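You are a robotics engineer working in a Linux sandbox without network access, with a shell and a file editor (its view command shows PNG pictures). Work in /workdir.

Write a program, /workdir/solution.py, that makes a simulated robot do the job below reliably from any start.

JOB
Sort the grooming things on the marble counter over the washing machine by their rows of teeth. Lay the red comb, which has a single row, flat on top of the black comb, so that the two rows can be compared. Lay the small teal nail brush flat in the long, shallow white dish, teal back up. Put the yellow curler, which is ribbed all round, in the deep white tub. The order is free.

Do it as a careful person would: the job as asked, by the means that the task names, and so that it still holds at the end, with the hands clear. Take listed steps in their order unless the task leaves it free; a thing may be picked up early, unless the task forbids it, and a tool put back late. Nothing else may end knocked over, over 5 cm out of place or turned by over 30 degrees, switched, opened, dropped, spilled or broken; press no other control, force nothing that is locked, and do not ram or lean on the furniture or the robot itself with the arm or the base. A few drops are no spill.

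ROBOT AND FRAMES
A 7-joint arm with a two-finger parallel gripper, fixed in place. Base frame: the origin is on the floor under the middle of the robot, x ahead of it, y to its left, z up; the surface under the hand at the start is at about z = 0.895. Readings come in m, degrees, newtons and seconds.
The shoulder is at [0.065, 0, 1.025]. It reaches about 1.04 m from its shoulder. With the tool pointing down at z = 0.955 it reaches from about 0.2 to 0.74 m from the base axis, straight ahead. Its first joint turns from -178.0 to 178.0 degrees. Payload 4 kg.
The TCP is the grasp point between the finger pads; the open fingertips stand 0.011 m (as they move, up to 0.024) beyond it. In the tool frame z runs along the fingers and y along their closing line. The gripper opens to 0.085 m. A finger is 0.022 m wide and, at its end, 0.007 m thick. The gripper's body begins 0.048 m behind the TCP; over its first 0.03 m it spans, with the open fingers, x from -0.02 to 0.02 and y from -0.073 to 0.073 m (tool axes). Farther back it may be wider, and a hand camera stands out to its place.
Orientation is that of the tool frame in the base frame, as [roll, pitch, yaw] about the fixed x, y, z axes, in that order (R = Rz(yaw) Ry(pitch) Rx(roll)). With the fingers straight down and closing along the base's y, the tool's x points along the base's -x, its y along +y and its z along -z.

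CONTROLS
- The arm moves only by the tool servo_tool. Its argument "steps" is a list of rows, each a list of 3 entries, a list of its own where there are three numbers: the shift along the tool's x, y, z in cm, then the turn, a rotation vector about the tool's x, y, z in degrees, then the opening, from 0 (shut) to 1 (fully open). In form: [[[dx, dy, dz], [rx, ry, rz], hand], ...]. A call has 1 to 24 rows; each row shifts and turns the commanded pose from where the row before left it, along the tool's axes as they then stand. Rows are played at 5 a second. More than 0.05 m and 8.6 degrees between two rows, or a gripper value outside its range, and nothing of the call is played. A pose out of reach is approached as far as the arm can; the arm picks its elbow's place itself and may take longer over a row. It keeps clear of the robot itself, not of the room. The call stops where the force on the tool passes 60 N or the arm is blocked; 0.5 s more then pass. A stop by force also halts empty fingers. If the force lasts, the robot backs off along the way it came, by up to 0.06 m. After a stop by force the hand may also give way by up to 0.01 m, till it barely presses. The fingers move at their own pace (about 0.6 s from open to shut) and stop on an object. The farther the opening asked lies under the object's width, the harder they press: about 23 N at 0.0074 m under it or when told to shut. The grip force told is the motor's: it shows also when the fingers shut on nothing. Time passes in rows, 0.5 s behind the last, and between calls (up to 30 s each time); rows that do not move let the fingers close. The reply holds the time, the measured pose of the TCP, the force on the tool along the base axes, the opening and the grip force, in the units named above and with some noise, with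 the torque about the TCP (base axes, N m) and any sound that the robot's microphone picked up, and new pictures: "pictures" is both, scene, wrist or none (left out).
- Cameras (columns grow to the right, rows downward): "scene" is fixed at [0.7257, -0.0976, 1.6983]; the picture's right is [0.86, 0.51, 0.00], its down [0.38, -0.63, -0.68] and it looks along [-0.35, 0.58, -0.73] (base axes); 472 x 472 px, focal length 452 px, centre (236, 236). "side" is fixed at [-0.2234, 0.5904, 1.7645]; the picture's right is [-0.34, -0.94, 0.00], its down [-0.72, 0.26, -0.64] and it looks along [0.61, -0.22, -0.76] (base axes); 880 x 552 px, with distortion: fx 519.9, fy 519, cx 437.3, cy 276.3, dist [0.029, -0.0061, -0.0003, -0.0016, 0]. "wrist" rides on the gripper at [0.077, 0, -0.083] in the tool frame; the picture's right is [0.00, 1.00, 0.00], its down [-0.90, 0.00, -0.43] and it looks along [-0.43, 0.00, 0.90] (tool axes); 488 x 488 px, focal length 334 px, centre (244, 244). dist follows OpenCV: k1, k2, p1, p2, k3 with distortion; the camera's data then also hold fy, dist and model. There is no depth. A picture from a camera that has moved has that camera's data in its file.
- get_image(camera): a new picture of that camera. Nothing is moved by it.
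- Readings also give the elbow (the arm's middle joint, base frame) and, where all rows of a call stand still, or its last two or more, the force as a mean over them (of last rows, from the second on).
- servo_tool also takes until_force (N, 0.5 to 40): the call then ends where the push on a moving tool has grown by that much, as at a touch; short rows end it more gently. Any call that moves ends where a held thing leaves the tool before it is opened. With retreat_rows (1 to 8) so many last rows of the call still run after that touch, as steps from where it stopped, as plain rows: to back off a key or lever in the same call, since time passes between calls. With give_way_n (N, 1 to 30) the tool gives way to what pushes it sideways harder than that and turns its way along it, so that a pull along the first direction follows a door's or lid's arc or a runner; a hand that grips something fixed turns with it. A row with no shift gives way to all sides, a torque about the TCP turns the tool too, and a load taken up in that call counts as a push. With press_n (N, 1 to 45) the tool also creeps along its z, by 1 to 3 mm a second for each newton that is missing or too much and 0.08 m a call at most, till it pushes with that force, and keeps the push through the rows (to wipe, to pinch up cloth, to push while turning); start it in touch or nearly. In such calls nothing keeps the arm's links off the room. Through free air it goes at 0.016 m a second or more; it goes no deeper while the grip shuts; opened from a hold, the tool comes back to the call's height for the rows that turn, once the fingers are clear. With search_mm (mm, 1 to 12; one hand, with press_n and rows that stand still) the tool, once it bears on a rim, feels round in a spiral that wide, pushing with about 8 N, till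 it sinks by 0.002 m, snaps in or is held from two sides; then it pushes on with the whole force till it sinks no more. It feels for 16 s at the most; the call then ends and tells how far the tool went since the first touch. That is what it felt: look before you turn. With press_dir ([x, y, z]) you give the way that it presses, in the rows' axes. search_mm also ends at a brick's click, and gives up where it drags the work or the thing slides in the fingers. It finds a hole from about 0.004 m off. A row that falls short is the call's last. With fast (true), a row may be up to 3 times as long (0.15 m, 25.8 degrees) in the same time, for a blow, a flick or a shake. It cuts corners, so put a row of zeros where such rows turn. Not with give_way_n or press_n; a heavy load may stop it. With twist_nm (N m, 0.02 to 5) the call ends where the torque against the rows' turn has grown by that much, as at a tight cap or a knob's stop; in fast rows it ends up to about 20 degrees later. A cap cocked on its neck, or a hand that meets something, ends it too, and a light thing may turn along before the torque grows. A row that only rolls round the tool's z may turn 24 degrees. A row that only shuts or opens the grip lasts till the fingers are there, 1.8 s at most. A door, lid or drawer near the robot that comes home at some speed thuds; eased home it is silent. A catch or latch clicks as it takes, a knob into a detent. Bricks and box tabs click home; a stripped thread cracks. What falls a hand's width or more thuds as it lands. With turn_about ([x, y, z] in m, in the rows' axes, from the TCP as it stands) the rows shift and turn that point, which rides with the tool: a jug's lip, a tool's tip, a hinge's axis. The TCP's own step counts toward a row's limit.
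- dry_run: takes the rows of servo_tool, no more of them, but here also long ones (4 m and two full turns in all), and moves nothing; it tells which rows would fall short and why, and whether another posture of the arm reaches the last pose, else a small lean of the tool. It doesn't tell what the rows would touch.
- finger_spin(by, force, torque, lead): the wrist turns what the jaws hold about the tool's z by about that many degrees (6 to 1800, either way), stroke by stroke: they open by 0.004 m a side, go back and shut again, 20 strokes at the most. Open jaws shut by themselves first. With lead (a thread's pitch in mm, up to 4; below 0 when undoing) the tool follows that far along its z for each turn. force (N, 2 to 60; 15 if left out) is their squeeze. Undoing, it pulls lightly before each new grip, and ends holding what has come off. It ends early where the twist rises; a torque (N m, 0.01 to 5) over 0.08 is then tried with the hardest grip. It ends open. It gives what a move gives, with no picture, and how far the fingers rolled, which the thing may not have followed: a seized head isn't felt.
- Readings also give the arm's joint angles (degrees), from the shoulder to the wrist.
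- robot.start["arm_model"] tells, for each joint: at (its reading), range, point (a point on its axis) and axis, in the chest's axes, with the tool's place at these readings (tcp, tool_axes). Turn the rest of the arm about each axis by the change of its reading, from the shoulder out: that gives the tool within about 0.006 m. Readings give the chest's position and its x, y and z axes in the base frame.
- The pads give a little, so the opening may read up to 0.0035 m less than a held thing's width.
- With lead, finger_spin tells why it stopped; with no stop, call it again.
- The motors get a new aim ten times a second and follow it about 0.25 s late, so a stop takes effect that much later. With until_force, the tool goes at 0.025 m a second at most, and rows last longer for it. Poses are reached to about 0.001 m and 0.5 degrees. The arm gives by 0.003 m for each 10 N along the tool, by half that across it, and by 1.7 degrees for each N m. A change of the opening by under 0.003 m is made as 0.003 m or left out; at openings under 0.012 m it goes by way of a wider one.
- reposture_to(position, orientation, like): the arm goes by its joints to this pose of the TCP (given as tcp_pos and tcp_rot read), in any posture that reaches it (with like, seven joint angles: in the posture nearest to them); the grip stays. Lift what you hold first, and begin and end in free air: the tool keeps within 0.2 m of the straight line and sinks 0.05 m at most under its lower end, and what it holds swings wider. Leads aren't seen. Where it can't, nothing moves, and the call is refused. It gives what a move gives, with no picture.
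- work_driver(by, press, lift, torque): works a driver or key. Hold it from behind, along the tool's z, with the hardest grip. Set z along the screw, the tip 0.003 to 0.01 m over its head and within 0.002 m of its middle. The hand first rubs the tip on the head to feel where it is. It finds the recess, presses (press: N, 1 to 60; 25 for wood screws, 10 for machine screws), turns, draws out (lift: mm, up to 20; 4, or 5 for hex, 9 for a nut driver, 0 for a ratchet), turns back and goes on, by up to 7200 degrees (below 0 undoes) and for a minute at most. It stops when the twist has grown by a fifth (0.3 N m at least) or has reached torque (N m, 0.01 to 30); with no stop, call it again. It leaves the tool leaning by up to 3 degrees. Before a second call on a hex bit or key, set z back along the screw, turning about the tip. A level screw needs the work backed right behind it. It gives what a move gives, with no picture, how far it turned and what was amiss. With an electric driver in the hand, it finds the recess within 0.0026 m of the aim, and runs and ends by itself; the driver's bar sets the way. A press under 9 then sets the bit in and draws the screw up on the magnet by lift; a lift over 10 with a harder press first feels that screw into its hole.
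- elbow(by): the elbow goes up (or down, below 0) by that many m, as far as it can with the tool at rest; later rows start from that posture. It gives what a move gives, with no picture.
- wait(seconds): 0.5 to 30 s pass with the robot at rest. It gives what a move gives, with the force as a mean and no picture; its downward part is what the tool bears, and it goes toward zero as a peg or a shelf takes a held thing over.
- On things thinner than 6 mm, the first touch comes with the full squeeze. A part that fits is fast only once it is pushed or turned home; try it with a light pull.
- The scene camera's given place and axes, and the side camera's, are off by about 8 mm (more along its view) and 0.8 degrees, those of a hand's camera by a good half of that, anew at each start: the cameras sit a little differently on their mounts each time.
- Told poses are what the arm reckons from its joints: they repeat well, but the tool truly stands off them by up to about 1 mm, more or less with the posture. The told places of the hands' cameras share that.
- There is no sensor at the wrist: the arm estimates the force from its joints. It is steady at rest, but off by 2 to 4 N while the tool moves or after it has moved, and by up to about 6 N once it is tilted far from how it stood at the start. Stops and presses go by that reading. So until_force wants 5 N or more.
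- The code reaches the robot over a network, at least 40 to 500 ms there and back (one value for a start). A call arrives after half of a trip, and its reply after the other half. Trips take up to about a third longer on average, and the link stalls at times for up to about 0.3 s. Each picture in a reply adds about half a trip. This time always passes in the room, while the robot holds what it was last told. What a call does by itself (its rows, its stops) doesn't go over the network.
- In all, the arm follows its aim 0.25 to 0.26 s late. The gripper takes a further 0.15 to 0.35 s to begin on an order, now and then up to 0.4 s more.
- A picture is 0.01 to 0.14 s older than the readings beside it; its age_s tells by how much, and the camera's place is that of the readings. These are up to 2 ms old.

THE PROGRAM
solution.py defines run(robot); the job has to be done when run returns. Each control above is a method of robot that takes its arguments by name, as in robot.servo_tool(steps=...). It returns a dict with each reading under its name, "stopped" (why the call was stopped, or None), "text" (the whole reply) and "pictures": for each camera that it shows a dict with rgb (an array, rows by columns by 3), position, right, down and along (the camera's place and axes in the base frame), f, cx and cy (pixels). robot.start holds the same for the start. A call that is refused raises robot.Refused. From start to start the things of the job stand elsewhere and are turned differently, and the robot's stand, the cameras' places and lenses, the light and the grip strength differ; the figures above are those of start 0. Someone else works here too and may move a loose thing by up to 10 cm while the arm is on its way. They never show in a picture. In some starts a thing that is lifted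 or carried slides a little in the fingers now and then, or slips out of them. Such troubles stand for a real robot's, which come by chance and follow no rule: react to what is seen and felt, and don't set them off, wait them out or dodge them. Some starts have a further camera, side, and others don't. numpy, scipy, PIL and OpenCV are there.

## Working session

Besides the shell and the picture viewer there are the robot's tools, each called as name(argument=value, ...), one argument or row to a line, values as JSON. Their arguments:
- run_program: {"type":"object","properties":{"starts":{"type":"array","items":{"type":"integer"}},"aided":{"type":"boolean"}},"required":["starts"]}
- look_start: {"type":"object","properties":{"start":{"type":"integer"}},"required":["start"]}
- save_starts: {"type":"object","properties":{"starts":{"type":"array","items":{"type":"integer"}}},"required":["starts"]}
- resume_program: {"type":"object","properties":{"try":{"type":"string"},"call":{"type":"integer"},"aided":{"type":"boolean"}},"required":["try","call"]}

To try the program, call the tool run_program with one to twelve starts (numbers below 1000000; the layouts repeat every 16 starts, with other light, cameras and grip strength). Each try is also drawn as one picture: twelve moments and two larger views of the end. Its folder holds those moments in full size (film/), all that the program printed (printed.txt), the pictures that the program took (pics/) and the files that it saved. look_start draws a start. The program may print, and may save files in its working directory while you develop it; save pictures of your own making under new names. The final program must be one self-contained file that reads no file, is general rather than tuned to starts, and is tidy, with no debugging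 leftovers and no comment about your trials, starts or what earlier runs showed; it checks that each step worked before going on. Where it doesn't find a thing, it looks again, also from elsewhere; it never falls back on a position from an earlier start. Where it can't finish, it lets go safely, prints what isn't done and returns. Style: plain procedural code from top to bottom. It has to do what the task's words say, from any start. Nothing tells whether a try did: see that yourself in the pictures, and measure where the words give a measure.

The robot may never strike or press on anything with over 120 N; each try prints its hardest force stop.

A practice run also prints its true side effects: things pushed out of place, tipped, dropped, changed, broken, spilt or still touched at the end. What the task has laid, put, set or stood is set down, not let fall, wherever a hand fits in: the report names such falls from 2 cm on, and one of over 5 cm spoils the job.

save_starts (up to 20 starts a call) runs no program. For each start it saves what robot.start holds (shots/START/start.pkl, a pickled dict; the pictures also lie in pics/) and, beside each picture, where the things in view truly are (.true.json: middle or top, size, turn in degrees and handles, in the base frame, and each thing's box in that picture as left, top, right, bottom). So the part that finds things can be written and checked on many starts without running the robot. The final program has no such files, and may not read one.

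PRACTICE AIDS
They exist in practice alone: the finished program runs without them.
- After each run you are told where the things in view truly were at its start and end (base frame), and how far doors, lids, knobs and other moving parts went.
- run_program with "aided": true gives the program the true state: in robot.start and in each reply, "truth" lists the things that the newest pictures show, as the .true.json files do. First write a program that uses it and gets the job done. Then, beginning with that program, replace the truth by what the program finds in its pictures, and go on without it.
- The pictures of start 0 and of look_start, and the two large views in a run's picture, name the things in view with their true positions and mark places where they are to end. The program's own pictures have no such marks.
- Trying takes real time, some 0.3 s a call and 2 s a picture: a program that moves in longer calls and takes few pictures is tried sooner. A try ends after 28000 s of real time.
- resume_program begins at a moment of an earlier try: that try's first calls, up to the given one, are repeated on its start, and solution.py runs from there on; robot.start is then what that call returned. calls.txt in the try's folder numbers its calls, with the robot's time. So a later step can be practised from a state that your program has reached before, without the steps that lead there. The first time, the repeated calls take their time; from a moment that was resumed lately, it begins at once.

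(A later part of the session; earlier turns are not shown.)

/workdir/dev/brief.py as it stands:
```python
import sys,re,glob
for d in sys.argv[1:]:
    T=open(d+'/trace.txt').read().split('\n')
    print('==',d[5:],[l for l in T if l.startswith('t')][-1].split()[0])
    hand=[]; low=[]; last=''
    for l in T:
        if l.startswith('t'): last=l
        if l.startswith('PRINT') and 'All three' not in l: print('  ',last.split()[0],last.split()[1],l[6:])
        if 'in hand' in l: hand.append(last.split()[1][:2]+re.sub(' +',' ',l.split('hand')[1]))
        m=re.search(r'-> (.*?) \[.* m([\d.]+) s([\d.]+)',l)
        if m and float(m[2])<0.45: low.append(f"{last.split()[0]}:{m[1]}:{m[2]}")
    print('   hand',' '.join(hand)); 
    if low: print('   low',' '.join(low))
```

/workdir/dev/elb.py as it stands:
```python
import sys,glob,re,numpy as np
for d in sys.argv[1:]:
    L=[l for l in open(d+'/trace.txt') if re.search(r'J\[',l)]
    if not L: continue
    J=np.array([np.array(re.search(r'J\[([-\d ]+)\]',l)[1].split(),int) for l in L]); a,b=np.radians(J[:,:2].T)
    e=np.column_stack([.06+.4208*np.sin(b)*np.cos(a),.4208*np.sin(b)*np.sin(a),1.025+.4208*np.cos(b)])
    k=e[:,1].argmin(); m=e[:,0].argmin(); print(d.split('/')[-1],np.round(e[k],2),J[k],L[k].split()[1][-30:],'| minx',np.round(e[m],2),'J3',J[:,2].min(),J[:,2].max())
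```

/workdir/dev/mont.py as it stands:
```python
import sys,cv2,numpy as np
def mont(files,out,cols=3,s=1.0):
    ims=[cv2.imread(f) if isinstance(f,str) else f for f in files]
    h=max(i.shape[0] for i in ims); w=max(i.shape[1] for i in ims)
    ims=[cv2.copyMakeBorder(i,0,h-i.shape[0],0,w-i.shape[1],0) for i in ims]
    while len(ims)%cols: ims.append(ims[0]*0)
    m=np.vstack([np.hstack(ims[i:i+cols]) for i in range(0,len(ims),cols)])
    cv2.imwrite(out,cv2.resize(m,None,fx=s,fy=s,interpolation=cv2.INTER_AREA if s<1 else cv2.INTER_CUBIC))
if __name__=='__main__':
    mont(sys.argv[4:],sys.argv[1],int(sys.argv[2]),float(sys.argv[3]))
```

run_program(
  starts=[58,59,60,61,62,63],
)

```text
start 58: the program ran to its end; ended at 206 s after 85 calls; force stops 0; side effects: none; picture: runs/016_start58/film.png
truly, at the start (base frame, m): comb middle [0.358, 0.28, 0.897], turned 45.0 degrees; comb middle [0.497, 0.308, 0.897], turned -34.0 degrees; bench nail brush middle [0.144, 0.45, 0.911], turned 164.0 degrees; wax disc dish top [0.233, 0.542, 0.899], turned -49.0 degrees; hair curler middle [0.444, 0.243, 0.925], turned -144.0 degrees; white plastic tub top [0.686, 0.431, 0.899], turned -45.0 degrees; cotton wool ball middle [0.32, 0.423, 0.902]; wax disc dish middle [0.233, 0.542, 0.901], turned -49.0 degrees
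truly, at the end (base frame, m): comb middle [0.497, 0.308, 0.901], turned -34.0 degrees; comb middle [0.497, 0.308, 0.897], turned -34.0 degrees; bench nail brush middle [0.213, 0.558, 0.915], turned 131.0 degrees; wax disc dish top [0.233, 0.542, 0.899], turned -49.0 degrees; hair curler middle [0.674, 0.421, 0.929], turned -130.0 degrees; white plastic tub top [0.686, 0.431, 0.899], turned -45.0 degrees; cotton wool ball middle [0.32, 0.423, 0.902]; white plastic tub middle [0.686, 0.431, 0.934], turned -45.0 degrees; hair curler middle [0.714, 0.46, 0.929], turned -45.0 degrees; washing machine programme dial middle [0.269, 0.19, 0.757], turned to 0.0 degrees (shut 0.0, open 270.0); wax disc dish middle [0.233, 0.542, 0.901], turned -49.0 degrees
truly, parts that move: washing machine programme dial turns from 0 (shut) to 270 (open) degrees: 0 at the start, 0 to 0 on the way, 0 at the end; right woven basket lid turns from 0 (shut) to 92 (open) degrees: -0 at the start, -0 to -0 on the way, -0 at the end; towel radiator return valve turns from 0 (shut) to 180 (open) degrees: 180 at the start, 180 to 180 on the way, 180 at the end; washing machine door turns from 0 (shut) to 125 (open) degrees: 0 at the start, 0 to 0 on the way, 0 at the end
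All three things are in their places.

start 59: the program ran to its end; ended at 242 s after 100 calls; force stops 0; side effects: none; picture: runs/016_start59/film.png
truly, at the start (base frame, m): comb middle [0.371, 0.19, 0.897], turned 138.0 degrees; comb middle [0.475, 0.372, 0.897], turned -11.0 degrees; bench nail brush middle [0.206, 0.39, 0.911], turned 152.0 degrees; wax disc dish top [0.291, 0.502, 0.899], turned -133.0 degrees; hair curler middle [0.398, 0.253, 0.925], turned -34.0 degrees; white plastic tub top [0.719, 0.397, 0.899], turned -45.0 degrees; cotton wool ball middle [0.355, 0.459, 0.902]; wax disc dish middle [0.291, 0.502, 0.901], turned -133.0 degrees; washing machine half load key middle [0.139, 0.396, 0.768], slid to -0.0 (shut 0.0, open 0.004); washing machine power key middle [0.111, 0.425, 0.768], slid to -0.0 (shut 0.0, open 0.004); washing machine programme dial middle [0.304, 0.225, 0.757], turned to 0.0 degrees (shut 0.0, open 270.0)
truly, at the end (base frame, m): comb middle [0.478, 0.372, 0.901], turned -10.0 degrees; comb middle [0.475, 0.372, 0.897], turned -11.0 degrees; bench nail brush middle [0.279, 0.484, 0.915], turned 47.0 degrees; wax disc dish top [0.291, 0.502, 0.899], turned -133.0 degrees; hair curler middle [0.71, 0.384, 0.929], turned -53.0 degrees; white plastic tub top [0.719, 0.397, 0.899], turned -45.0 degrees; cotton wool ball middle [0.355, 0.459, 0.902]; wax disc dish middle [0.291, 0.502, 0.901], turned -133.0 degrees; white plastic tub middle [0.719, 0.397, 0.934], turned -45.0 degrees; washing machine programme dial middle [0.304, 0.225, 0.757], turned to 0.0 degrees (shut 0.0, open 270.0); hair curler middle [0.747, 0.425, 0.929], turned -45.0 degrees
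truly, parts that move: washing machine half load key slides from 0 (shut) to 4 (open) mm: -0 at the start, -0 to -0 on the way, -0 at the end; washing machine power key slides from 0 (shut) to 4 (open) mm: -0 at the start, -0 to -0 on the way, -0 at the end; washing machine programme dial turns from 0 (shut) to 270 (open) degrees: 0 at the start, 0 to 0 on the way, 0 at the end; right woven basket lid turns from 0 (shut) to 92 (open) degrees: -0 at the start, -0 to -0 on the way, -0 at the end; towel radiator return valve turns from 0 (shut) to 180 (open) degrees: 180 at the start, 180 to 180 on the way, 180 at the end; towel radiator supply valve turns from 0 (shut) to 180 (open) degrees: 0 at the start, 0 to 0 on the way, 0 at the end; dotted shoe rack clear flap turns from 0 (shut) to 170 (open) degrees: -0 at the start, -0 to -0 on the way, -0 at the end; washing machine soap drawer slides from 0 (shut) to 150 (open) mm: 0 at the start, 0 to 0 on the way, 0 at the end
All three things are in their places.

start 60: the program ran to its end; ended at 208 s after 88 calls; force stops 0; side effects: none; picture: runs/016_start60/film.png
truly, at the start (base frame, m): comb middle [0.317, 0.335, 0.897], turned -45.0 degrees; comb middle [0.422, 0.363, 0.897], turned -4.0 degrees; bench nail brush middle [0.161, 0.448, 0.911], turned 159.0 degrees; wax disc dish top [0.235, 0.556, 0.899], turned 136.0 degrees; hair curler middle [0.293, 0.266, 0.925], turned -163.0 degrees; wax disc dish middle [0.235, 0.556, 0.901], turned 136.0 degrees; cotton wool ball middle [0.355, 0.459, 0.902]
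truly, at the end (base frame, m): comb middle [0.423, 0.365, 0.901], turned -4.0 degrees; comb middle [0.422, 0.363, 0.897], turned -4.0 degrees; bench nail brush middle [0.233, 0.555, 0.915], turned 136.0 degrees; wax disc dish top [0.235, 0.556, 0.899], turned 136.0 degrees; hair curler middle [0.715, 0.454, 0.929], turned -107.0 degrees; cotton wool ball middle [0.355, 0.459, 0.902]; washing machine programme dial middle [0.304, 0.225, 0.757], turned to 0.0 degrees (shut 0.0, open 270.0); white plastic tub middle [0.725, 0.463, 0.934], turned -45.0 degrees; wax disc dish middle [0.235, 0.556, 0.901], turned 136.0 degrees
truly, parts that move: washing machine programme dial turns from 0 (shut) to 270 (open) degrees: 0 at the start, 0 to 0 on the way, 0 at the end; right woven basket lid turns from 0 (shut) to 92 (open) degrees: -0 at the start, -0 to -0 on the way, -0 at the end; towel radiator return valve turns from 0 (shut) to 180 (open) degrees: 180 at the start, 180 to 180 on the way, 180 at the end; towel radiator supply valve turns from 0 (shut) to 180 (open) degrees: 0 at the start, 0 to 0 on the way, 0 at the end; washing machine door turns from 0 (shut) to 125 (open) degrees: 0 at the start, 0 to 0 on the way, 0 at the end
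All three things are in their places.

start 61: the program ran to its end; ended at 293 s after 126 calls; force stops 0; side effects: none; picture: runs/016_start61/film.png
truly, at the start (base frame, m): comb middle [0.431, 0.098, 0.897], turned -48.0 degrees; comb middle [0.537, 0.221, 0.897], turned 47.0 degrees; bench nail brush middle [0.204, 0.313, 0.911], turned 177.0 degrees; wax disc dish top [0.227, 0.53, 0.899], turned 168.0 degrees; hair curler middle [0.339, 0.285, 0.925], turned -115.0 degrees; door lever middle [0.136, -0.318, 1.1], turned to -0.0 degrees (shut 0.0, open 35.0)
truly, at the end (base frame, m): comb middle [0.537, 0.222, 0.901], turned 47.0 degrees; comb middle [0.537, 0.221, 0.897], turned 47.0 degrees; bench nail brush middle [0.206, 0.534, 0.915], turned -11.0 degrees; wax disc dish top [0.227, 0.53, 0.899], turned 168.0 degrees; hair curler middle [0.655, 0.332, 0.929], turned -120.0 degrees; cotton wool ball middle [0.32, 0.423, 0.902]; white plastic tub middle [0.666, 0.344, 0.934], turned -45.0 degrees; hair curler middle [0.694, 0.372, 0.929], turned -45.0 degrees; manicure case middle [0.762, 0.425, 0.971], turned -45.0 degrees; washing machine programme dial middle [0.269, 0.19, 0.757], turned to 0.0 degrees (shut 0.0, open 270.0); wax disc dish middle [0.227, 0.53, 0.901], turned 168.0 degrees
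truly, parts that move: door lever turns from 0 (shut) to 35 (open) degrees: -0 at the start, -0 to -0 on the way, -0 at the end; washing machine programme dial turns from 0 (shut) to 270 (open) degrees: 0 at the start, 0 to 0 on the way, 0 at the end; right woven basket lid turns from 0 (shut) to 92 (open) degrees: -0 at the start, -0 to -0 on the way, -0 at the end; towel radiator return valve turns from 0 (shut) to 180 (open) degrees: 180 at the start, 180 to 180 on the way, 180 at the end; dotted shoe rack clear flap turns from 0 (shut) to 170 (open) degrees: -0 at the start, -0 to -0 on the way, -0 at the end
All three things are in their places.

start 62: the program ran to its end; ended at 337 s after 140 calls; force stops 0; side effects: none; picture: runs/016_start62/film.png
truly, at the start (base frame, m): comb middle [0.287, 0.319, 0.897], turned -160.0 degrees; comb middle [0.559, 0.358, 0.897], turned 44.0 degrees; bench nail brush middle [0.156, 0.413, 0.911], turned -143.0 degrees; wax disc dish top [0.148, 0.672, 0.899], turned -45.0 degrees; hair curler middle [0.446, 0.361, 0.925], turned 84.0 degrees; cotton wool ball middle [0.355, 0.459, 0.902]; washing machine programme dial middle [0.304, 0.225, 0.757], turned to 0.0 degrees (shut 0.0, open 270.0); light blue cleaning cloth middle [0.436, 0.745, 1.171], its own corners [[0.411, 0.754, 1.155], [0.486, 0.694, 1.157], [0.528, 0.758, 1.155], [0.349, 0.837, 1.158]], 41% lying open; white plastic tub middle [0.655, 0.532, 0.934], turned -45.0 degrees; right woven basket lid middle [0.445, 0.768, 1.15], turned to -0.0 degrees (shut 0.0, open 92.0)
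truly, at the end (base frame, m): comb middle [0.558, 0.358, 0.901], turned 44.0 degrees; comb middle [0.559, 0.358, 0.897], turned 44.0 degrees; bench nail brush middle [0.158, 0.661, 0.915], turned -45.0 degrees; wax disc dish top [0.148, 0.672, 0.899], turned -45.0 degrees; hair curler middle [0.644, 0.522, 0.929], turned 111.0 degrees; cotton wool ball middle [0.355, 0.459, 0.902]; washing machine programme dial middle [0.304, 0.225, 0.757], turned to 0.0 degrees (shut 0.0, open 270.0); white plastic tub middle [0.656, 0.532, 0.934], turned -45.0 degrees; light blue cleaning cloth middle [0.436, 0.745, 1.171], its own corners [[0.411, 0.754, 1.155], [0.486, 0.694, 1.157], [0.528, 0.758, 1.155], [0.349, 0.837, 1.158]], 41% lying open
truly, parts that move: washing machine programme dial turns from 0 (shut) to 270 (open) degrees: 0 at the start, 0 to 0 on the way, 0 at the end; right woven basket lid turns from 0 (shut) to 92 (open) degrees: -0 at the start, -0 to -0 on the way, -0 at the end; towel radiator return valve turns from 0 (shut) to 180 (open) degrees: 180 at the start, 180 to 180 on the way, 180 at the end; washing machine half load key slides from 0 (shut) to 4 (open) mm: -0 at the start, -0 to -0 on the way, -0 at the end; washing machine power key slides from 0 (shut) to 4 (open) mm: -0 at the start, -0 to -0 on the way, -0 at the end; washing machine soap drawer slides from 0 (shut) to 150 (open) mm: 0 at the start, 0 to 0 on the way, 0 at the end; washing machine door turns from 0 (shut) to 125 (open) degrees: 0 at the start, 0 to 0 on the way, 0 at the end
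Setback: the black comb isn't where it was
All three things are in their places.

start 63: the program ran to its end; ended at 241 s after 101 calls; force stops 0; side effects: none; picture: runs/016_start63/film.png
truly, at the start (base frame, m): comb middle [0.264, 0.275, 0.897], turned -70.0 degrees; comb middle [0.53, 0.25, 0.897], turned -140.0 degrees; bench nail brush middle [0.092, 0.425, 0.911], turned -62.0 degrees; wax disc dish top [0.218, 0.512, 0.899], turned -41.0 degrees; hair curler middle [0.405, 0.238, 0.925], turned -168.0 degrees; washing machine programme dial middle [0.269, 0.19, 0.757], turned to 0.0 degrees (shut 0.0, open 270.0)
truly, at the end (base frame, m): comb middle [0.504, 0.23, 0.901], turned -139.0 degrees; comb middle [0.53, 0.251, 0.897], turned -140.0 degrees; bench nail brush middle [0.223, 0.515, 0.915], turned -40.0 degrees; wax disc dish top [0.218, 0.512, 0.899], turned -41.0 degrees; hair curler middle [0.681, 0.358, 0.929], turned -144.0 degrees; cotton wool ball middle [0.319, 0.424, 0.902]; white plastic tub middle [0.693, 0.371, 0.934], turned -45.0 degrees; hair curler middle [0.721, 0.399, 0.929], turned -45.0 degrees; washing machine programme dial middle [0.269, 0.19, 0.757], turned to 0.0 degrees (shut 0.0, open 270.0); manicure case middle [0.788, 0.452, 0.971], turned -45.0 degrees; wax disc dish middle [0.218, 0.512, 0.901], turned -41.0 degrees; right trainer middle [0.863, 0.22, 1.1], turned 134.0 degrees
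truly, parts that move: washing machine programme dial turns from 0 (shut) to 270 (open) degrees: 0 at the start, 0 to 0 on the way, 0 at the end; right woven basket lid turns from 0 (shut) to 92 (open) degrees: -0 at the start, -0 to -0 on the way, -0 at the end; towel radiator return valve turns from 0 (shut) to 180 (open) degrees: 180 at the start, 180 to 180 on the way, 180 at the end; towel radiator supply valve turns from 0 (shut) to 180 (open) degrees: 0 at the start, 0 to 0 on the way, 0 at the end; washing machine half load key slides from 0 (shut) to 4 (open) mm: -0 at the start, -0 to -0 on the way, -0 at the end; washing machine power key slides from 0 (shut) to 4 (open) mm: -0 at the start, -0 to -0 on the way, -0 at the end; washing machine soap drawer slides from 0 (shut) to 150 (open) mm: 0 at the start, 0 to 0 on the way, 0 at the end; washing machine door turns from 0 (shut) to 125 (open) degrees: 0 at the start, 0 to 0 on the way, 0 at the end
All three things are in their places.
```

```bash
cd /workdir; python3 dev/brief.py runs/016_start*; python3 dev/elb.py runs/016_start*; grep -E "comb|PRINT" runs/016_start63/trace.txt | cut -c1-170 | sed 's/  */ /g'
```

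```text
== 016_start58 t206
   hand cu [-0.4 1.5 1.2] cu [-3.9 1.2 -3.4] cu [ 0.7 -3.3 -4.5] br [0.2 0.4 0.5] br [-1.4 -0.2 1.7] co [ 1.3 -2.2 1.1] co [ 2.4 -0.7 -1.3]
== 016_start59 t242
   hand cu [-4.7 0.6 -9.6] cu [-0.1 0.7 -0.7] cu [4.5 0.8 3.4] br [-0.4 0.9 1.8] br [ 2.1 0.8 -2.9] co [-0.1 -0.2 0.1] co [-2. -0.2 0. ]
   low t66:curler:0.30 t71:curler:0.35
== 016_start60 t208
   hand cu [ 4.1 -3.3 0.3] cu [-0.2 2.3 -0.6] cu [-1. 2.2 -1.8] br [-0.2 0.7 -0.7] br [ 0.5 -0.6 0.5] co [ 1.4 -1.3 0.5] co [0. 0.6 0.1]
== 016_start61 t292
   hand cu [ -7.3 0.3 -15.4] cu [ 0.9 -0. 0.5] cu [-1.1 -0.3 -1.9] br [-1.9 0.3 4.5] br [ 0.6 -0.2 -2.6] co [0.3 1. 2.4] co [-1.9 0.8 -0.1]
   low t40:black comb:0.44
== 016_start62 t337
   t186 comb_job>carry Setback: the black comb isn't where it was
   hand cu [ 1.3 -1.3 -0.2] cu [ 0.3 -0.4 -0.5] cu [-1.1 0.2 -1.4] br [-0.2 -0.4 2.5] br [ 2.4 0.6 -1.5] co [ 0.8 -0.1 1. ] co [ 1.2 -0.4 -0. ] co [ 0.9 -1.4 -0.4]
== 016_start63 t241
   hand cu [-1. 1.1 1.2] cu [-0.8 1.8 0.6] cu [-2.8 1.2 -4.3] br [-2.1 0.9 4.2] br [ 2.4 -0.4 -3.1] co [-0.7 -0.7 -0.4] co [ 0.1 0.1 -0.4]
   low t67:curler:0.38
016_start58 [0.1  0.03 1.44] [ 36   7   4 100   0  54  -3] urler_job>take>close_in>travel | minx [0.08 0.11 1.43] J3 -37 24
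016_start59 [ 0.09 -0.    1.44] [ -1   4 -31 105 -10  54  35] urler_job>take>close_in>travel | minx [ 0.09 -0.    1.44] J3 -48 25
016_start60 [0.06 0.01 1.45] [ 97   1  24 110  29  69 -93] urler_job>take>close_in>travel | minx [0.05 0.07 1.44] J3 -33 27
016_start61 [0.09 0.01 1.44] [ 19   4 -26 103   0  60   5] urler_job>take>close_in>travel | minx [0.09 0.01 1.44] J3 -43 49
016_start62 [0.15 0.03 1.44] [ 16  13   4  46 -12  95  19] survey>travel | minx [0.09 0.08 1.44] J3 -67 24
016_start63 [0.1  0.01 1.44] [ 19   6 -18 101   4  59  -8] urler_job>take>close_in>travel | minx [0.09 0.11 1.43] J3 -43 27
 -> red comb [0.2647 0.2749] yaw-70.6 roll0 m0.70 s5.28 1.9s
 -> black comb [0.5292 0.2493] yaw-139.9 roll0 m0.53 s4.03 1.9s
t138 comb_job>inspect>travel n21 [0.4937 0.2294 1.0075] rel0 tilt-0 gap0.0848 J[ 18 28 -15 78 7 75 -6] F[1.4, -0.6, 0.1] PIC21 
 -> black comb [0.5311 0.2504] yaw-140.1 roll0 m0.75 s0.84 0.3s
t142 comb_job>inspect>travel n15 [0.264 0.2753 1.0092] rel-0 tilt0 gap0.0848 J[ 30 9 -27 105 4 67 -5] F[0.2, -0.6, 0.7] PIC22 
 -> red comb [0.2648 0.2748] yaw-70.3 roll0 m0.85 s1.00 0.3s
t147 comb_job>take>close_in>travel n14 [0.2789 0.2372 1.019 ] rel63 tilt0 gap0.0848 J[ 20 6 -30 107 3 68 60] F[-1.7, 1.6, -0.4] PIC23 
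 -> red comb [0.2646 0.275 ] yaw-70.5 roll0 m0.86 s0.88 0.3s
t150 comb_job>take>close_in>lower n11 [0.2779 0.2367 0.969 ] rel62 tilt-0 gap0.0449 J[ 21 9 -30 113 5 59 56] F[0.3, 0.5, 0.8] PIC24 
 -> red comb [0.2647 0.2753] yaw-70.2 roll0 m0.86 s0.79 0.3s
t152 comb_job>take>close_in n2 [0.2784 0.2377 0.9694] rel62 tilt-0 gap0.0449 J[ 21 9 -30 113 6 59 56] F[-0.8, -0.6, -0.6] 
t155 comb_job>take>close_in>lower n11 [0.2783 0.238 0.9245] rel62 tilt-0 gap0.0449 J[ 23 14 -29 118 9 50 53] F[0.9, 2.4, 0.9] PIC25 
 -> red comb [0.3113 0.2815] yaw-71.4 roll0 m0.78 s0.55 0.3s
t157 comb_job>take>close_in>rise n5 [0.2779 0.2381 0.9746] rel62 tilt-0 gap0.0449 J[ 21 9 -30 112 5 60 57] F[-0.4, 0.1, -1.7] 
t158 comb_job>take>close_in>travel n6 [0.3236 0.2431 1.0186] rel66 tilt0 gap0.0848 J[ 19 10 -28 102 5 69 61] F[-0.7, -1.1, 0.9] PIC26 
 -> red comb [0.3146 0.2733] yaw-71.1 roll0 m0.85 s1.00 0.3s
t162 comb_job>take>close_in>lower n12 [0.3279 0.235 0.9694] rel67 tilt-0 gap0.0449 J[ 19 14 -27 108 7 60 60] F[-0.7, -0.3, -0.2] PIC27 
 -> red comb [0.3136 0.277 ] yaw-71.1 roll0 m0.84 s0.76 0.3s
t163 comb_job>take>close_in n2 [0.327 0.2394 0.9697] rel67 tilt-0 gap0.0449 J[ 19 14 -27 107 7 61 59] F[-0.6, -0.1, -0.4] 
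t166 comb_job>take>close_in>lower n11 [0.3265 0.2394 0.9242] rel67 tilt-0 gap0.0449 J[ 21 18 -27 112 10 52 57] F[-0.3, 0.3, 1.1] PIC28 
 -> red comb [0.3143 0.2759] yaw-70.9 roll0 m0.81 s0.71 0.3s
t169 comb_job>take>lower n15 [0.3264 0.2391 0.9173] rel67 tilt-0 gap0.0384 J[ 21 18 -26 113 10 51 56] F[-0.7, 1.5, 4.2] stopped in row 12: the force on the tool chan
t170 comb_job>take n2 [0.3266 0.2391 0.918 ] rel67 tilt0 gap0.0439 J[ 21 18 -26 113 10 50 56] F[0.3, -0.6, -0.6] 
t172 comb_job>take>set_gap n3 [0.3266 0.2392 0.9183] rel67 tilt0 gap0.0300 J[ 20 18 -26 113 10 50 56] F[0.3, -0.3, -0.5] PIC29 
t179 comb_job>carry n18 [0.469 0.2636 0.9461] rel7 tilt0 gap0.0300 J[27 29 -8 87 5 64 4] F[-0.3, 0.9, -0.7] PIC30 
 -> black comb [0.5225 0.2443] yaw-139.9 roll0 m0.64 s0.65 0.3s
t181 comb_job>carry n4 [0.4595 0.2567 0.9464] rel7 tilt0 gap0.0300 J[27 28 -8 89 4 63 3] F[0.7, 2.1, -0.4] PIC31 
 -> black comb [0.5071 0.2314] yaw-139.8 roll0 m0.63 s0.69 0.3s
t183 comb_job>carry n4 [0.4447 0.2442 0.9471] rel8 tilt-0 gap0.0300 J[26 26 -9 93 5 62 4] F[1.1, 1.1, -1.4] PIC32 
 -> black comb [0.509 0.2329] yaw-139.9 roll0 m0.63 s0.60 0.3s
t186 comb_job>carry n9 [0.4764 0.205 0.9422] rel14 tilt0 gap0.0300 J[21 27 -8 92 4 62 10] F[-1.6, 1.8, -0.3] 
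t187 comb_job>set_down>lower n4 [0.4765 0.2054 0.9288] rel14 tilt0 gap0.0300 J[21 28 -8 93 4 59 10] F[-0.6, 0.5, -0.1] 
t190 comb_job>set_down>lower n15 [0.4768 0.2067 0.9225] rel14 tilt-0 gap0.0300 J[21 28 -8 93 4 59 10] F[-1.9, -1.0, 1.6] stopped in row 12: the force on the tool change
t191 comb_job>set_down>release>set_gap n3 [0.4768 0.2067 0.9224] rel14 tilt-0 gap0.0380 J[21 28 -8 93 4 59 10] F[-1.7, -0.9, 0.8] 
t193 comb_job>set_down>release>rise n7 [0.477 0.2063 1.0023] rel14 tilt-0 gap0.0380 J[20 24 -8 85 4 72 11] F[0.6, 1.2, -1.5] 
t195 comb_job>inspect>travel n6 [0.4712 0.2129 1.0163] rel30 tilt-0 gap0.0852 J[ 19 23 -12 83 5 74 25] F[0.0, 0.6, 0.3] PIC33 
 -> red comb [0.5057 0.2301] yaw-139.7 roll0 m0.76 s0.98 0.3s
 -> red comb [0.506 0.2306] yaw-139.8 roll0 m0.70 s4.23 1.9s
t241 comb_job>inspect>travel n17 [0.4709 0.2122 1.0084] rel30 tilt0 gap0.0852 J[34 23 10 85 -4 72 34] F[-0.3, 1.7, 0.4] PIC40 
 -> red comb [0.5057 0.2302] yaw-139.7 roll0 m0.79 s0.96 0.3s
PRINT All three things are in their places.
```

View /workdir/runs/016_start63/film.png

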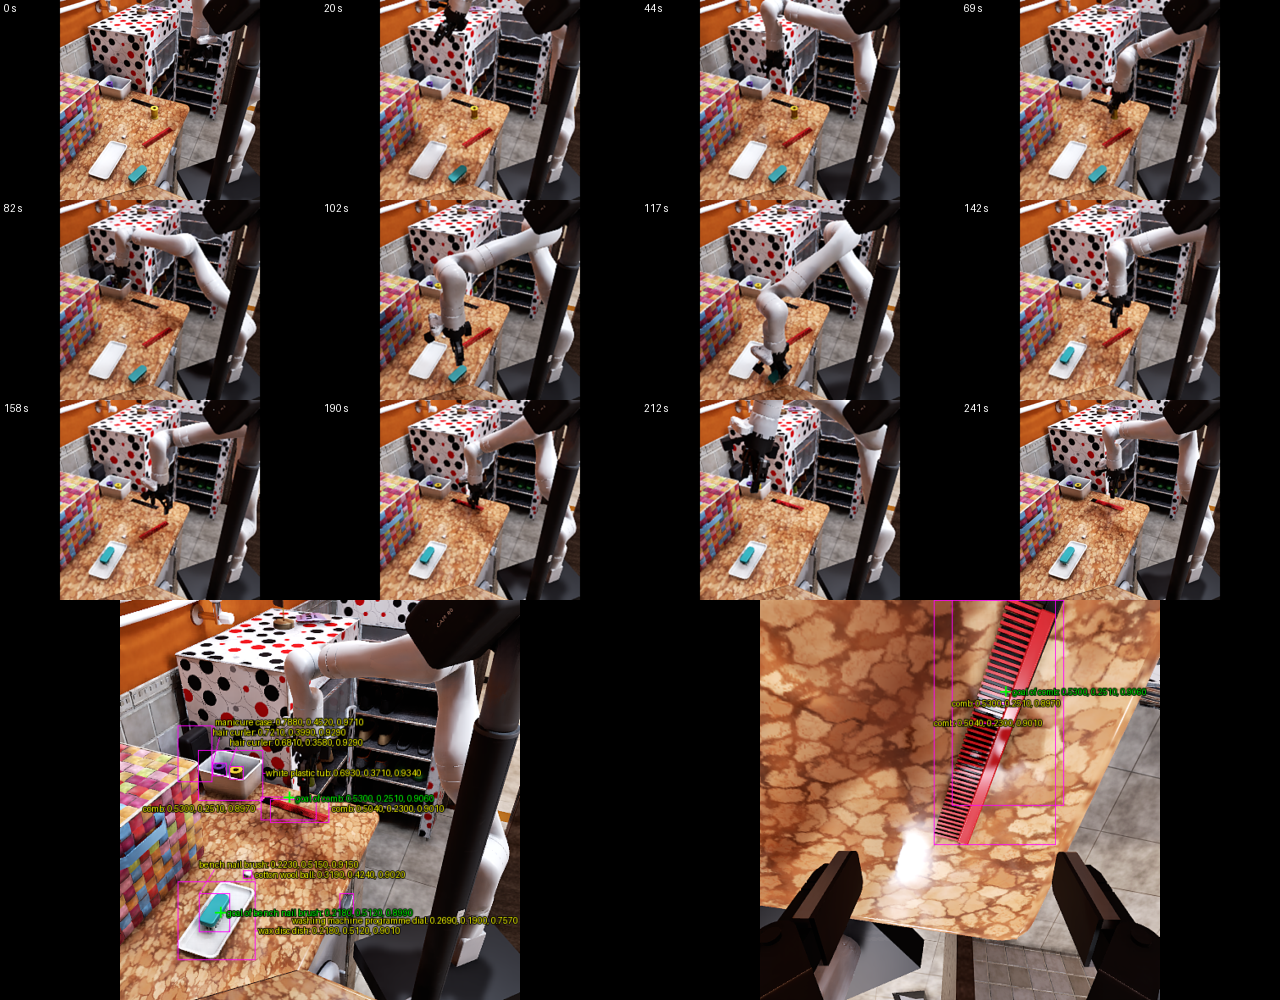

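```bash
cd /workdir; cat dev/inhand.py; python3 dev/inhand.py runs/016_start63 21 30 31 32 33 40; cp /tmp/m.png /tmp/m63.png; grep -E "comb|PRINT" runs/016_start62/trace.txt | cut -c1-170 | sed 's/  */ /g'
```

```text
import pickle,sys,numpy as np
sys.path.insert(0,'/workdir/dev')
from mont import mont
def show(run,tags,out='/tmp/m.png',cols=3,scale=1.0):
    R,m,f=pickle.load(open(f'/workdir/runs/{run}/log2.pkl','rb'))
    idx=[i for i,r in enumerate(R) if any(r['tag'].endswith(t) for t in tags)] if isinstance(tags[0],str) else tags
    print(idx); mont([R[i]['pictures']['wrist']['rgb'][...,::-1] for i in idx],out,cols,scale)
if __name__=='__main__':
    a=sys.argv[2:]
    show(sys.argv[1],[int(x) for x in a] if a[0].isdigit() else a)
 -> red comb [0.2859 0.318 ] yaw-160.0 roll0 m0.74 s5.20 1.9s
 -> black comb [0.5576 0.3586] yaw43.6 roll0 m0.75 s4.77 2.0s
t144 comb_job>inspect>travel n24 [0.5256 0.336 1.0118] rel90 tilt-0 gap0.0852 J[ 19 44 -40 56 27 88 74] F[-1.1, -0.7, -0.9] PIC21 
 -> black comb [0.5571 0.3583] yaw43.6 roll0 m0.79 s1.00 0.3s
t150 comb_job>inspect>travel n13 [0.2858 0.319 1.0082] rel89 tilt-0 gap0.0852 J[ 30 16 -32 98 10 69 80] F[-0.9, 0.3, -0.8] PIC22 
 -> red comb [0.2861 0.3185] yaw-160.2 roll0 m0.78 s1.00 0.3s
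t157 comb_job>take>close_in>travel n14 [0.3236 0.3323 1.0191] rel148 tilt0 gap0.0852 J[ 35 19 -23 90 8 72 141] F[0.3, -0.8, -1.3] PIC23 
 -> red comb [0.2866 0.3189] yaw-160.2 roll0 m0.85 s0.88 0.3s
t160 comb_job>take>close_in>lower n11 [0.325 0.3325 0.9692] rel149 tilt0 gap0.0444 J[ 35 22 -22 96 9 64 140] F[-0.3, -0.6, -0.6] PIC24 
 -> red comb [0.2895 0.3199] yaw-160.1 roll0 m0.83 s0.81 0.3s
t162 comb_job>take>close_in n2 [0.3268 0.3334 0.9694] rel148 tilt-0 gap0.0444 J[ 35 22 -22 96 9 64 139] F[-0.6, -0.3, -0.6] 
t164 comb_job>take>close_in>lower n11 [0.3272 0.3333 0.9247] rel149 tilt-0 gap0.0444 J[ 36 25 -22 100 11 57 138] F[-0.7, -0.6, 0.6] PIC25 
 -> red comb [0.2875 0.319 ] yaw-160.4 roll0 m0.83 s0.68 0.3s
t168 comb_job>take>lower n16 [0.327 0.3335 0.9168] rel149 tilt0 gap0.0444 J[ 35 26 -22 101 11 56 138] F[-0.8, -0.5, 1.2] stopped in row 12: the force on the tool cha
t169 comb_job>take n2 [0.3271 0.3336 0.9186] rel148 tilt-0 gap0.0444 J[ 36 26 -22 101 12 56 138] F[-0.8, -0.1, -0.3] 
t170 comb_job>take>set_gap n3 [0.3274 0.3336 0.9188] rel148 tilt0 gap0.0300 J[ 36 26 -22 101 12 56 138] F[-0.6, -0.1, -0.3] PIC26 
t180 comb_job>carry n32 [0.5622 0.294 0.947 ] rel13 tilt-0 gap0.0300 J[ 38 42 17 64 -12 75 21] F[-0.9, -0.5, -0.7] PIC27 
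 -> black comb [0.5465 0.3476] yaw43.9 roll0 m0.84 s0.55 0.3s
t184 comb_job>carry n16 [0.4825 0.3557 0.9466] rel4 tilt-0 gap0.0300 J[ 49 38 17 72 -11 72 12] F[-0.1, -0.7, -0.8] PIC28 
 -> black comb [0.53 0.3321] yaw43.7 roll0 m0.66 s0.67 0.3s
t186 comb_job>carry n5 [0.4667 0.3402 0.9466] rel4 tilt0 gap0.0300 J[ 50 35 17 78 -10 69 12] F[0.6, -0.7, -1.0] PIC29 
 -> black comb [0.4986 0.3019] yaw44.2 roll0 m0.58 s0.68 0.3s
PRINT Setback: the black comb isn't where it was
 -> red comb [0.2869 0.3189] yaw-160.0 roll0 m0.73 s4.48 1.9s
 -> black comb [0.5575 0.3581] yaw43.6 roll0 m0.78 s4.57 2.0s
t246 comb_job>inspect>travel n11 [0.5245 0.3347 1.0083] rel-30 tilt-0 gap0.0852 J[ 36 38 1 58 -1 84 -30] F[-0.6, -0.3, -0.8] PIC36 
 -> black comb [0.5575 0.3581] yaw43.7 roll0 m0.82 s0.97 0.3s
t250 comb_job>inspect>travel n13 [0.2858 0.3188 1.0094] rel-30 tilt0 gap0.0852 J[ 48 14 -8 98 2 68 -32] F[-1.1, -0.3, -1.3] PIC37 
 -> red comb [0.2873 0.3194] yaw-160.2 roll0 m0.88 s1.00 0.3s
t262 comb_job>take>close_in>travel n32 [0.3254 0.333 1.0186] rel148 tilt0 gap0.0852 J[ 25 22 -38 89 14 74 135] F[-0.7, 0.6, -0.3] PIC38 
 -> red comb [0.2871 0.3198] yaw-160.2 roll0 m0.86 s0.88 0.3s
t265 comb_job>take>close_in>lower n11 [0.3255 0.3339 0.9694] rel148 tilt0 gap0.0439 J[ 26 25 -37 95 16 65 133] F[-0.5, 0.4, -0.8] PIC39 
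 -> red comb [0.288 0.32 ] yaw-160.1 roll0 m0.86 s0.79 0.3s
t266 comb_job>take>close_in n2 [0.3256 0.3339 0.9697] rel149 tilt0 gap0.0439 J[ 25 25 -37 95 16 65 134] F[-0.7, 0.5, -1.2] 
t269 comb_job>take>close_in>lower n11 [0.3255 0.3341 0.9243] rel149 tilt0 gap0.0439 J[ 28 27 -34 100 17 58 132] F[-0.4, -0.5, -0.6] PIC40 
 -> red comb [0.2891 0.3201] yaw-160.3 roll0 m0.83 s0.70 0.3s
t272 comb_job>take>lower n16 [0.3253 0.334 0.9169] rel148 tilt-0 gap0.0439 J[ 28 28 -33 101 18 56 131] F[-0.2, -0.5, 0.9] stopped in row 13: the force on the tool ch
t274 comb_job>take n2 [0.326 0.3333 0.9195] rel148 tilt-0 gap0.0439 J[ 28 28 -33 101 18 57 131] F[-0.1, -0.4, 0.1] 
t276 comb_job>take>set_gap n3 [0.3262 0.3334 0.919 ] rel148 tilt-0 gap0.0300 J[ 28 28 -33 101 18 57 131] F[0.1, -0.1, -0.1] PIC41 
t285 comb_job>carry n28 [0.493 0.366 0.9462] rel3 tilt-0 gap0.0300 J[ 48 40 15 68 -10 74 11] F[-0.5, -0.5, -0.3] PIC42 
 -> black comb [0.5578 0.3579] yaw43.5 roll0 m0.67 s0.59 0.3s
t287 comb_job>carry n6 [0.5287 0.3305 0.943 ] rel9 tilt-0 gap0.0300 J[ 43 41 15 67 -10 74 16] F[-2.1, -0.1, -0.6] 
t289 comb_job>set_down>lower n4 [0.5285 0.3301 0.9291] rel9 tilt-0 gap0.0300 J[ 42 41 15 69 -10 71 16] F[-1.1, 0.5, 0.4] 
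t292 comb_job>set_down>lower n15 [0.5284 0.3298 0.9228] rel9 tilt-0 gap0.0300 J[ 43 42 16 69 -12 71 17] F[-0.2, 0.5, 1.1] stopped in row 14: the force on the tool c
t294 comb_job>set_down>release>set_gap n3 [0.5283 0.3298 0.9229] rel9 tilt-0 gap0.0379 J[ 43 42 16 69 -11 71 17] F[-0.3, 0.6, -0.1] 
t296 comb_job>set_down>release>rise n7 [0.5285 0.3297 1.0025] rel9 tilt-0 gap0.0379 J[ 43 39 16 60 -10 83 15] F[0.0, 0.5, -0.8] 
t298 comb_job>inspect>travel n11 [0.5242 0.3347 1.0166] rel-30 tilt0 gap0.0852 J[ 46 39 24 58 -15 86 -21] F[0.2, 0.5, -0.1] PIC43 
 -> red comb [0.5569 0.3597] yaw43.9 roll0 m0.76 s1.00 0.3s
 -> red comb [0.5577 0.3587] yaw43.5 roll0 m0.84 s4.74 1.6s
PRINT All three things are in their places.Traceback (most recent call last):
  File "/workdir/dev/inhand.py", line 10, in <module>
    show(sys.argv[1],[int(x) for x in a] if a[0].isdigit() else a)
    ~~~~^^^^^^^^^^^^^^^^^^^^^^^^^^^^^^^^^^^^^^^^^^^^^^^^^^^^^^^^^^
  File "/workdir/dev/inhand.py", line 5, in show
    R,m,f=pickle.load(open(f'/workdir/runs/{run}/log2.pkl','rb'))
                      ~~~~^^^^^^^^^^^^^^^^^^^^^^^^^^^^^^^^^^^^^^
FileNotFoundError: [Errno 2] No such file or directory: '/workdir/runs/runs/016_start63/log2.pkl'
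```

View /tmp/m63.png

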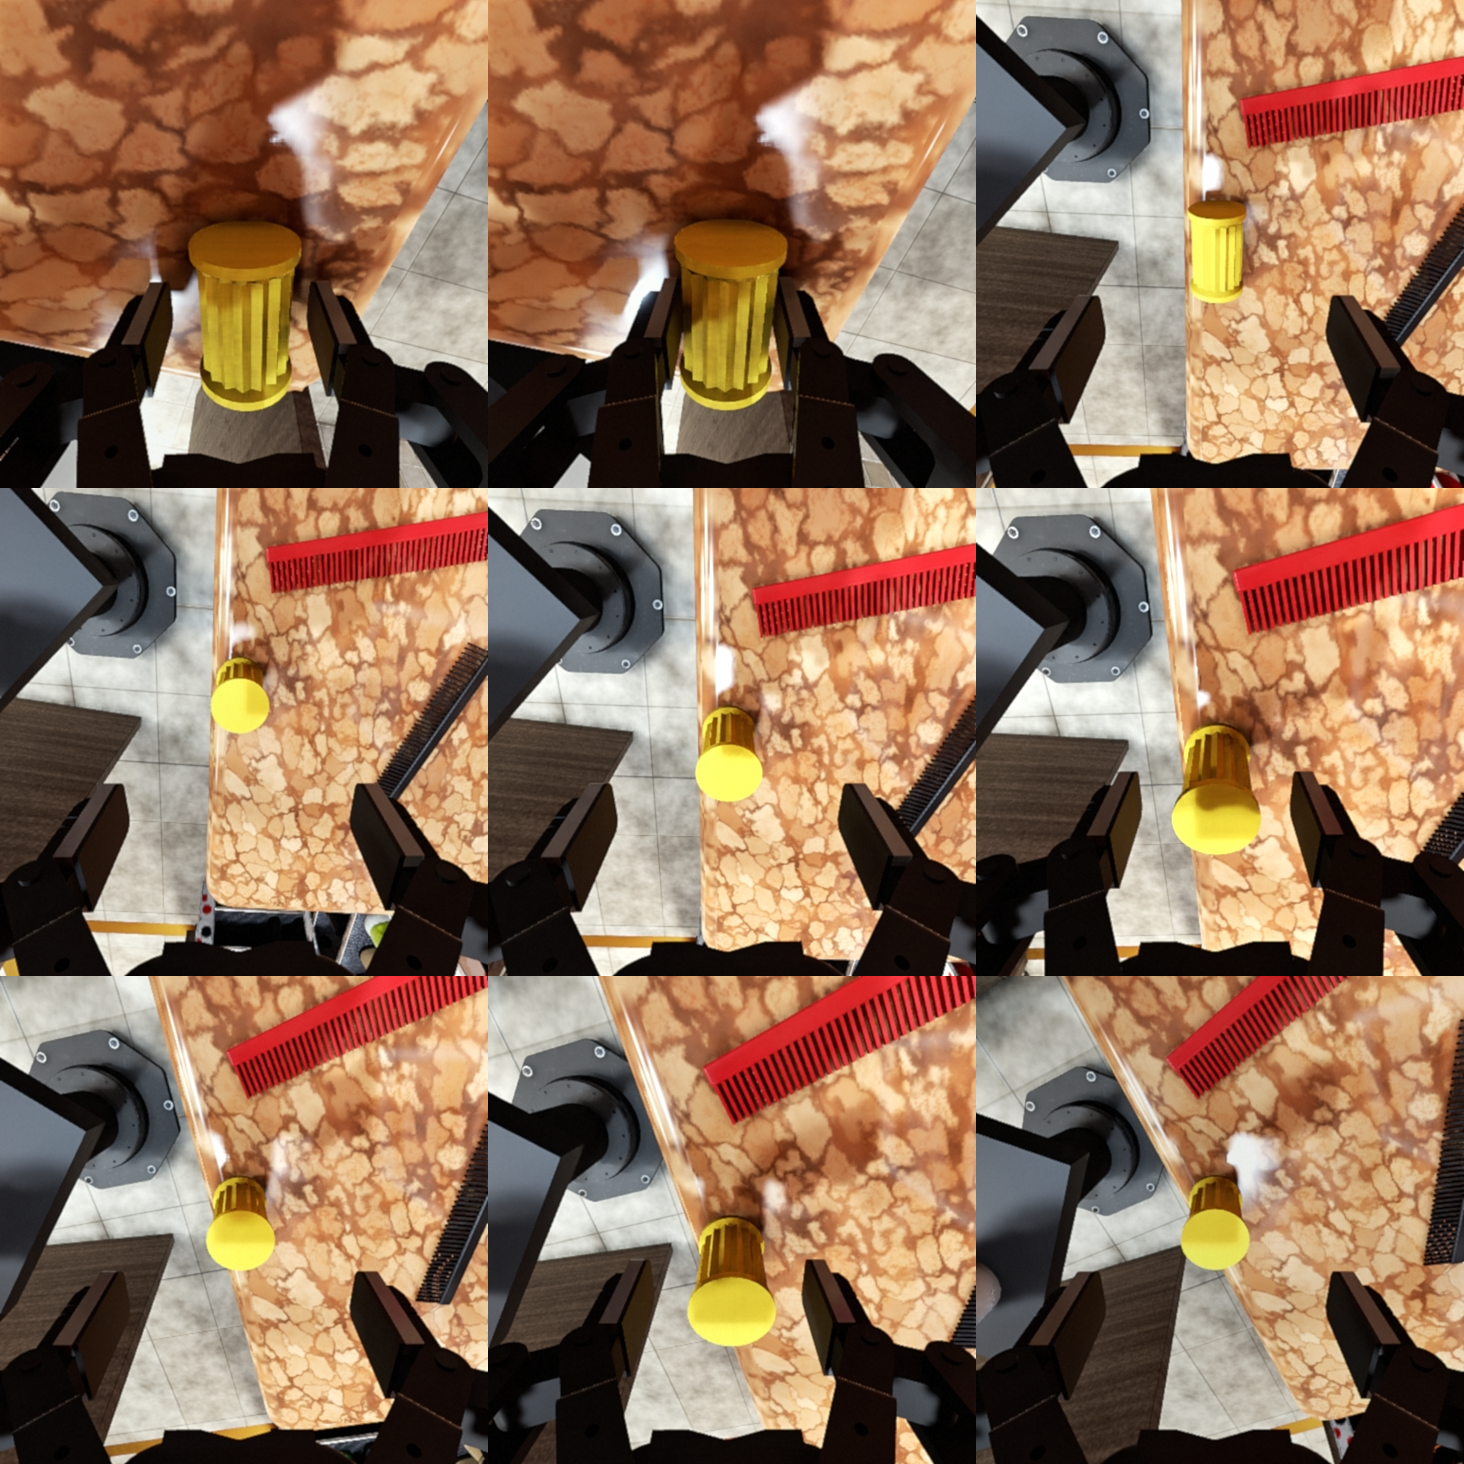

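```bash
cd /workdir; python3 dev/inhand.py 016_start63 21 30 31 32 33 40; cp /tmp/m.png /tmp/m63.png; python3 dev/inhand.py 016_start62 27 28 29; cp /tmp/m.png /tmp/m62.png
```

```text
[21, 30, 31, 32, 33, 40]
[27, 28, 29]
```

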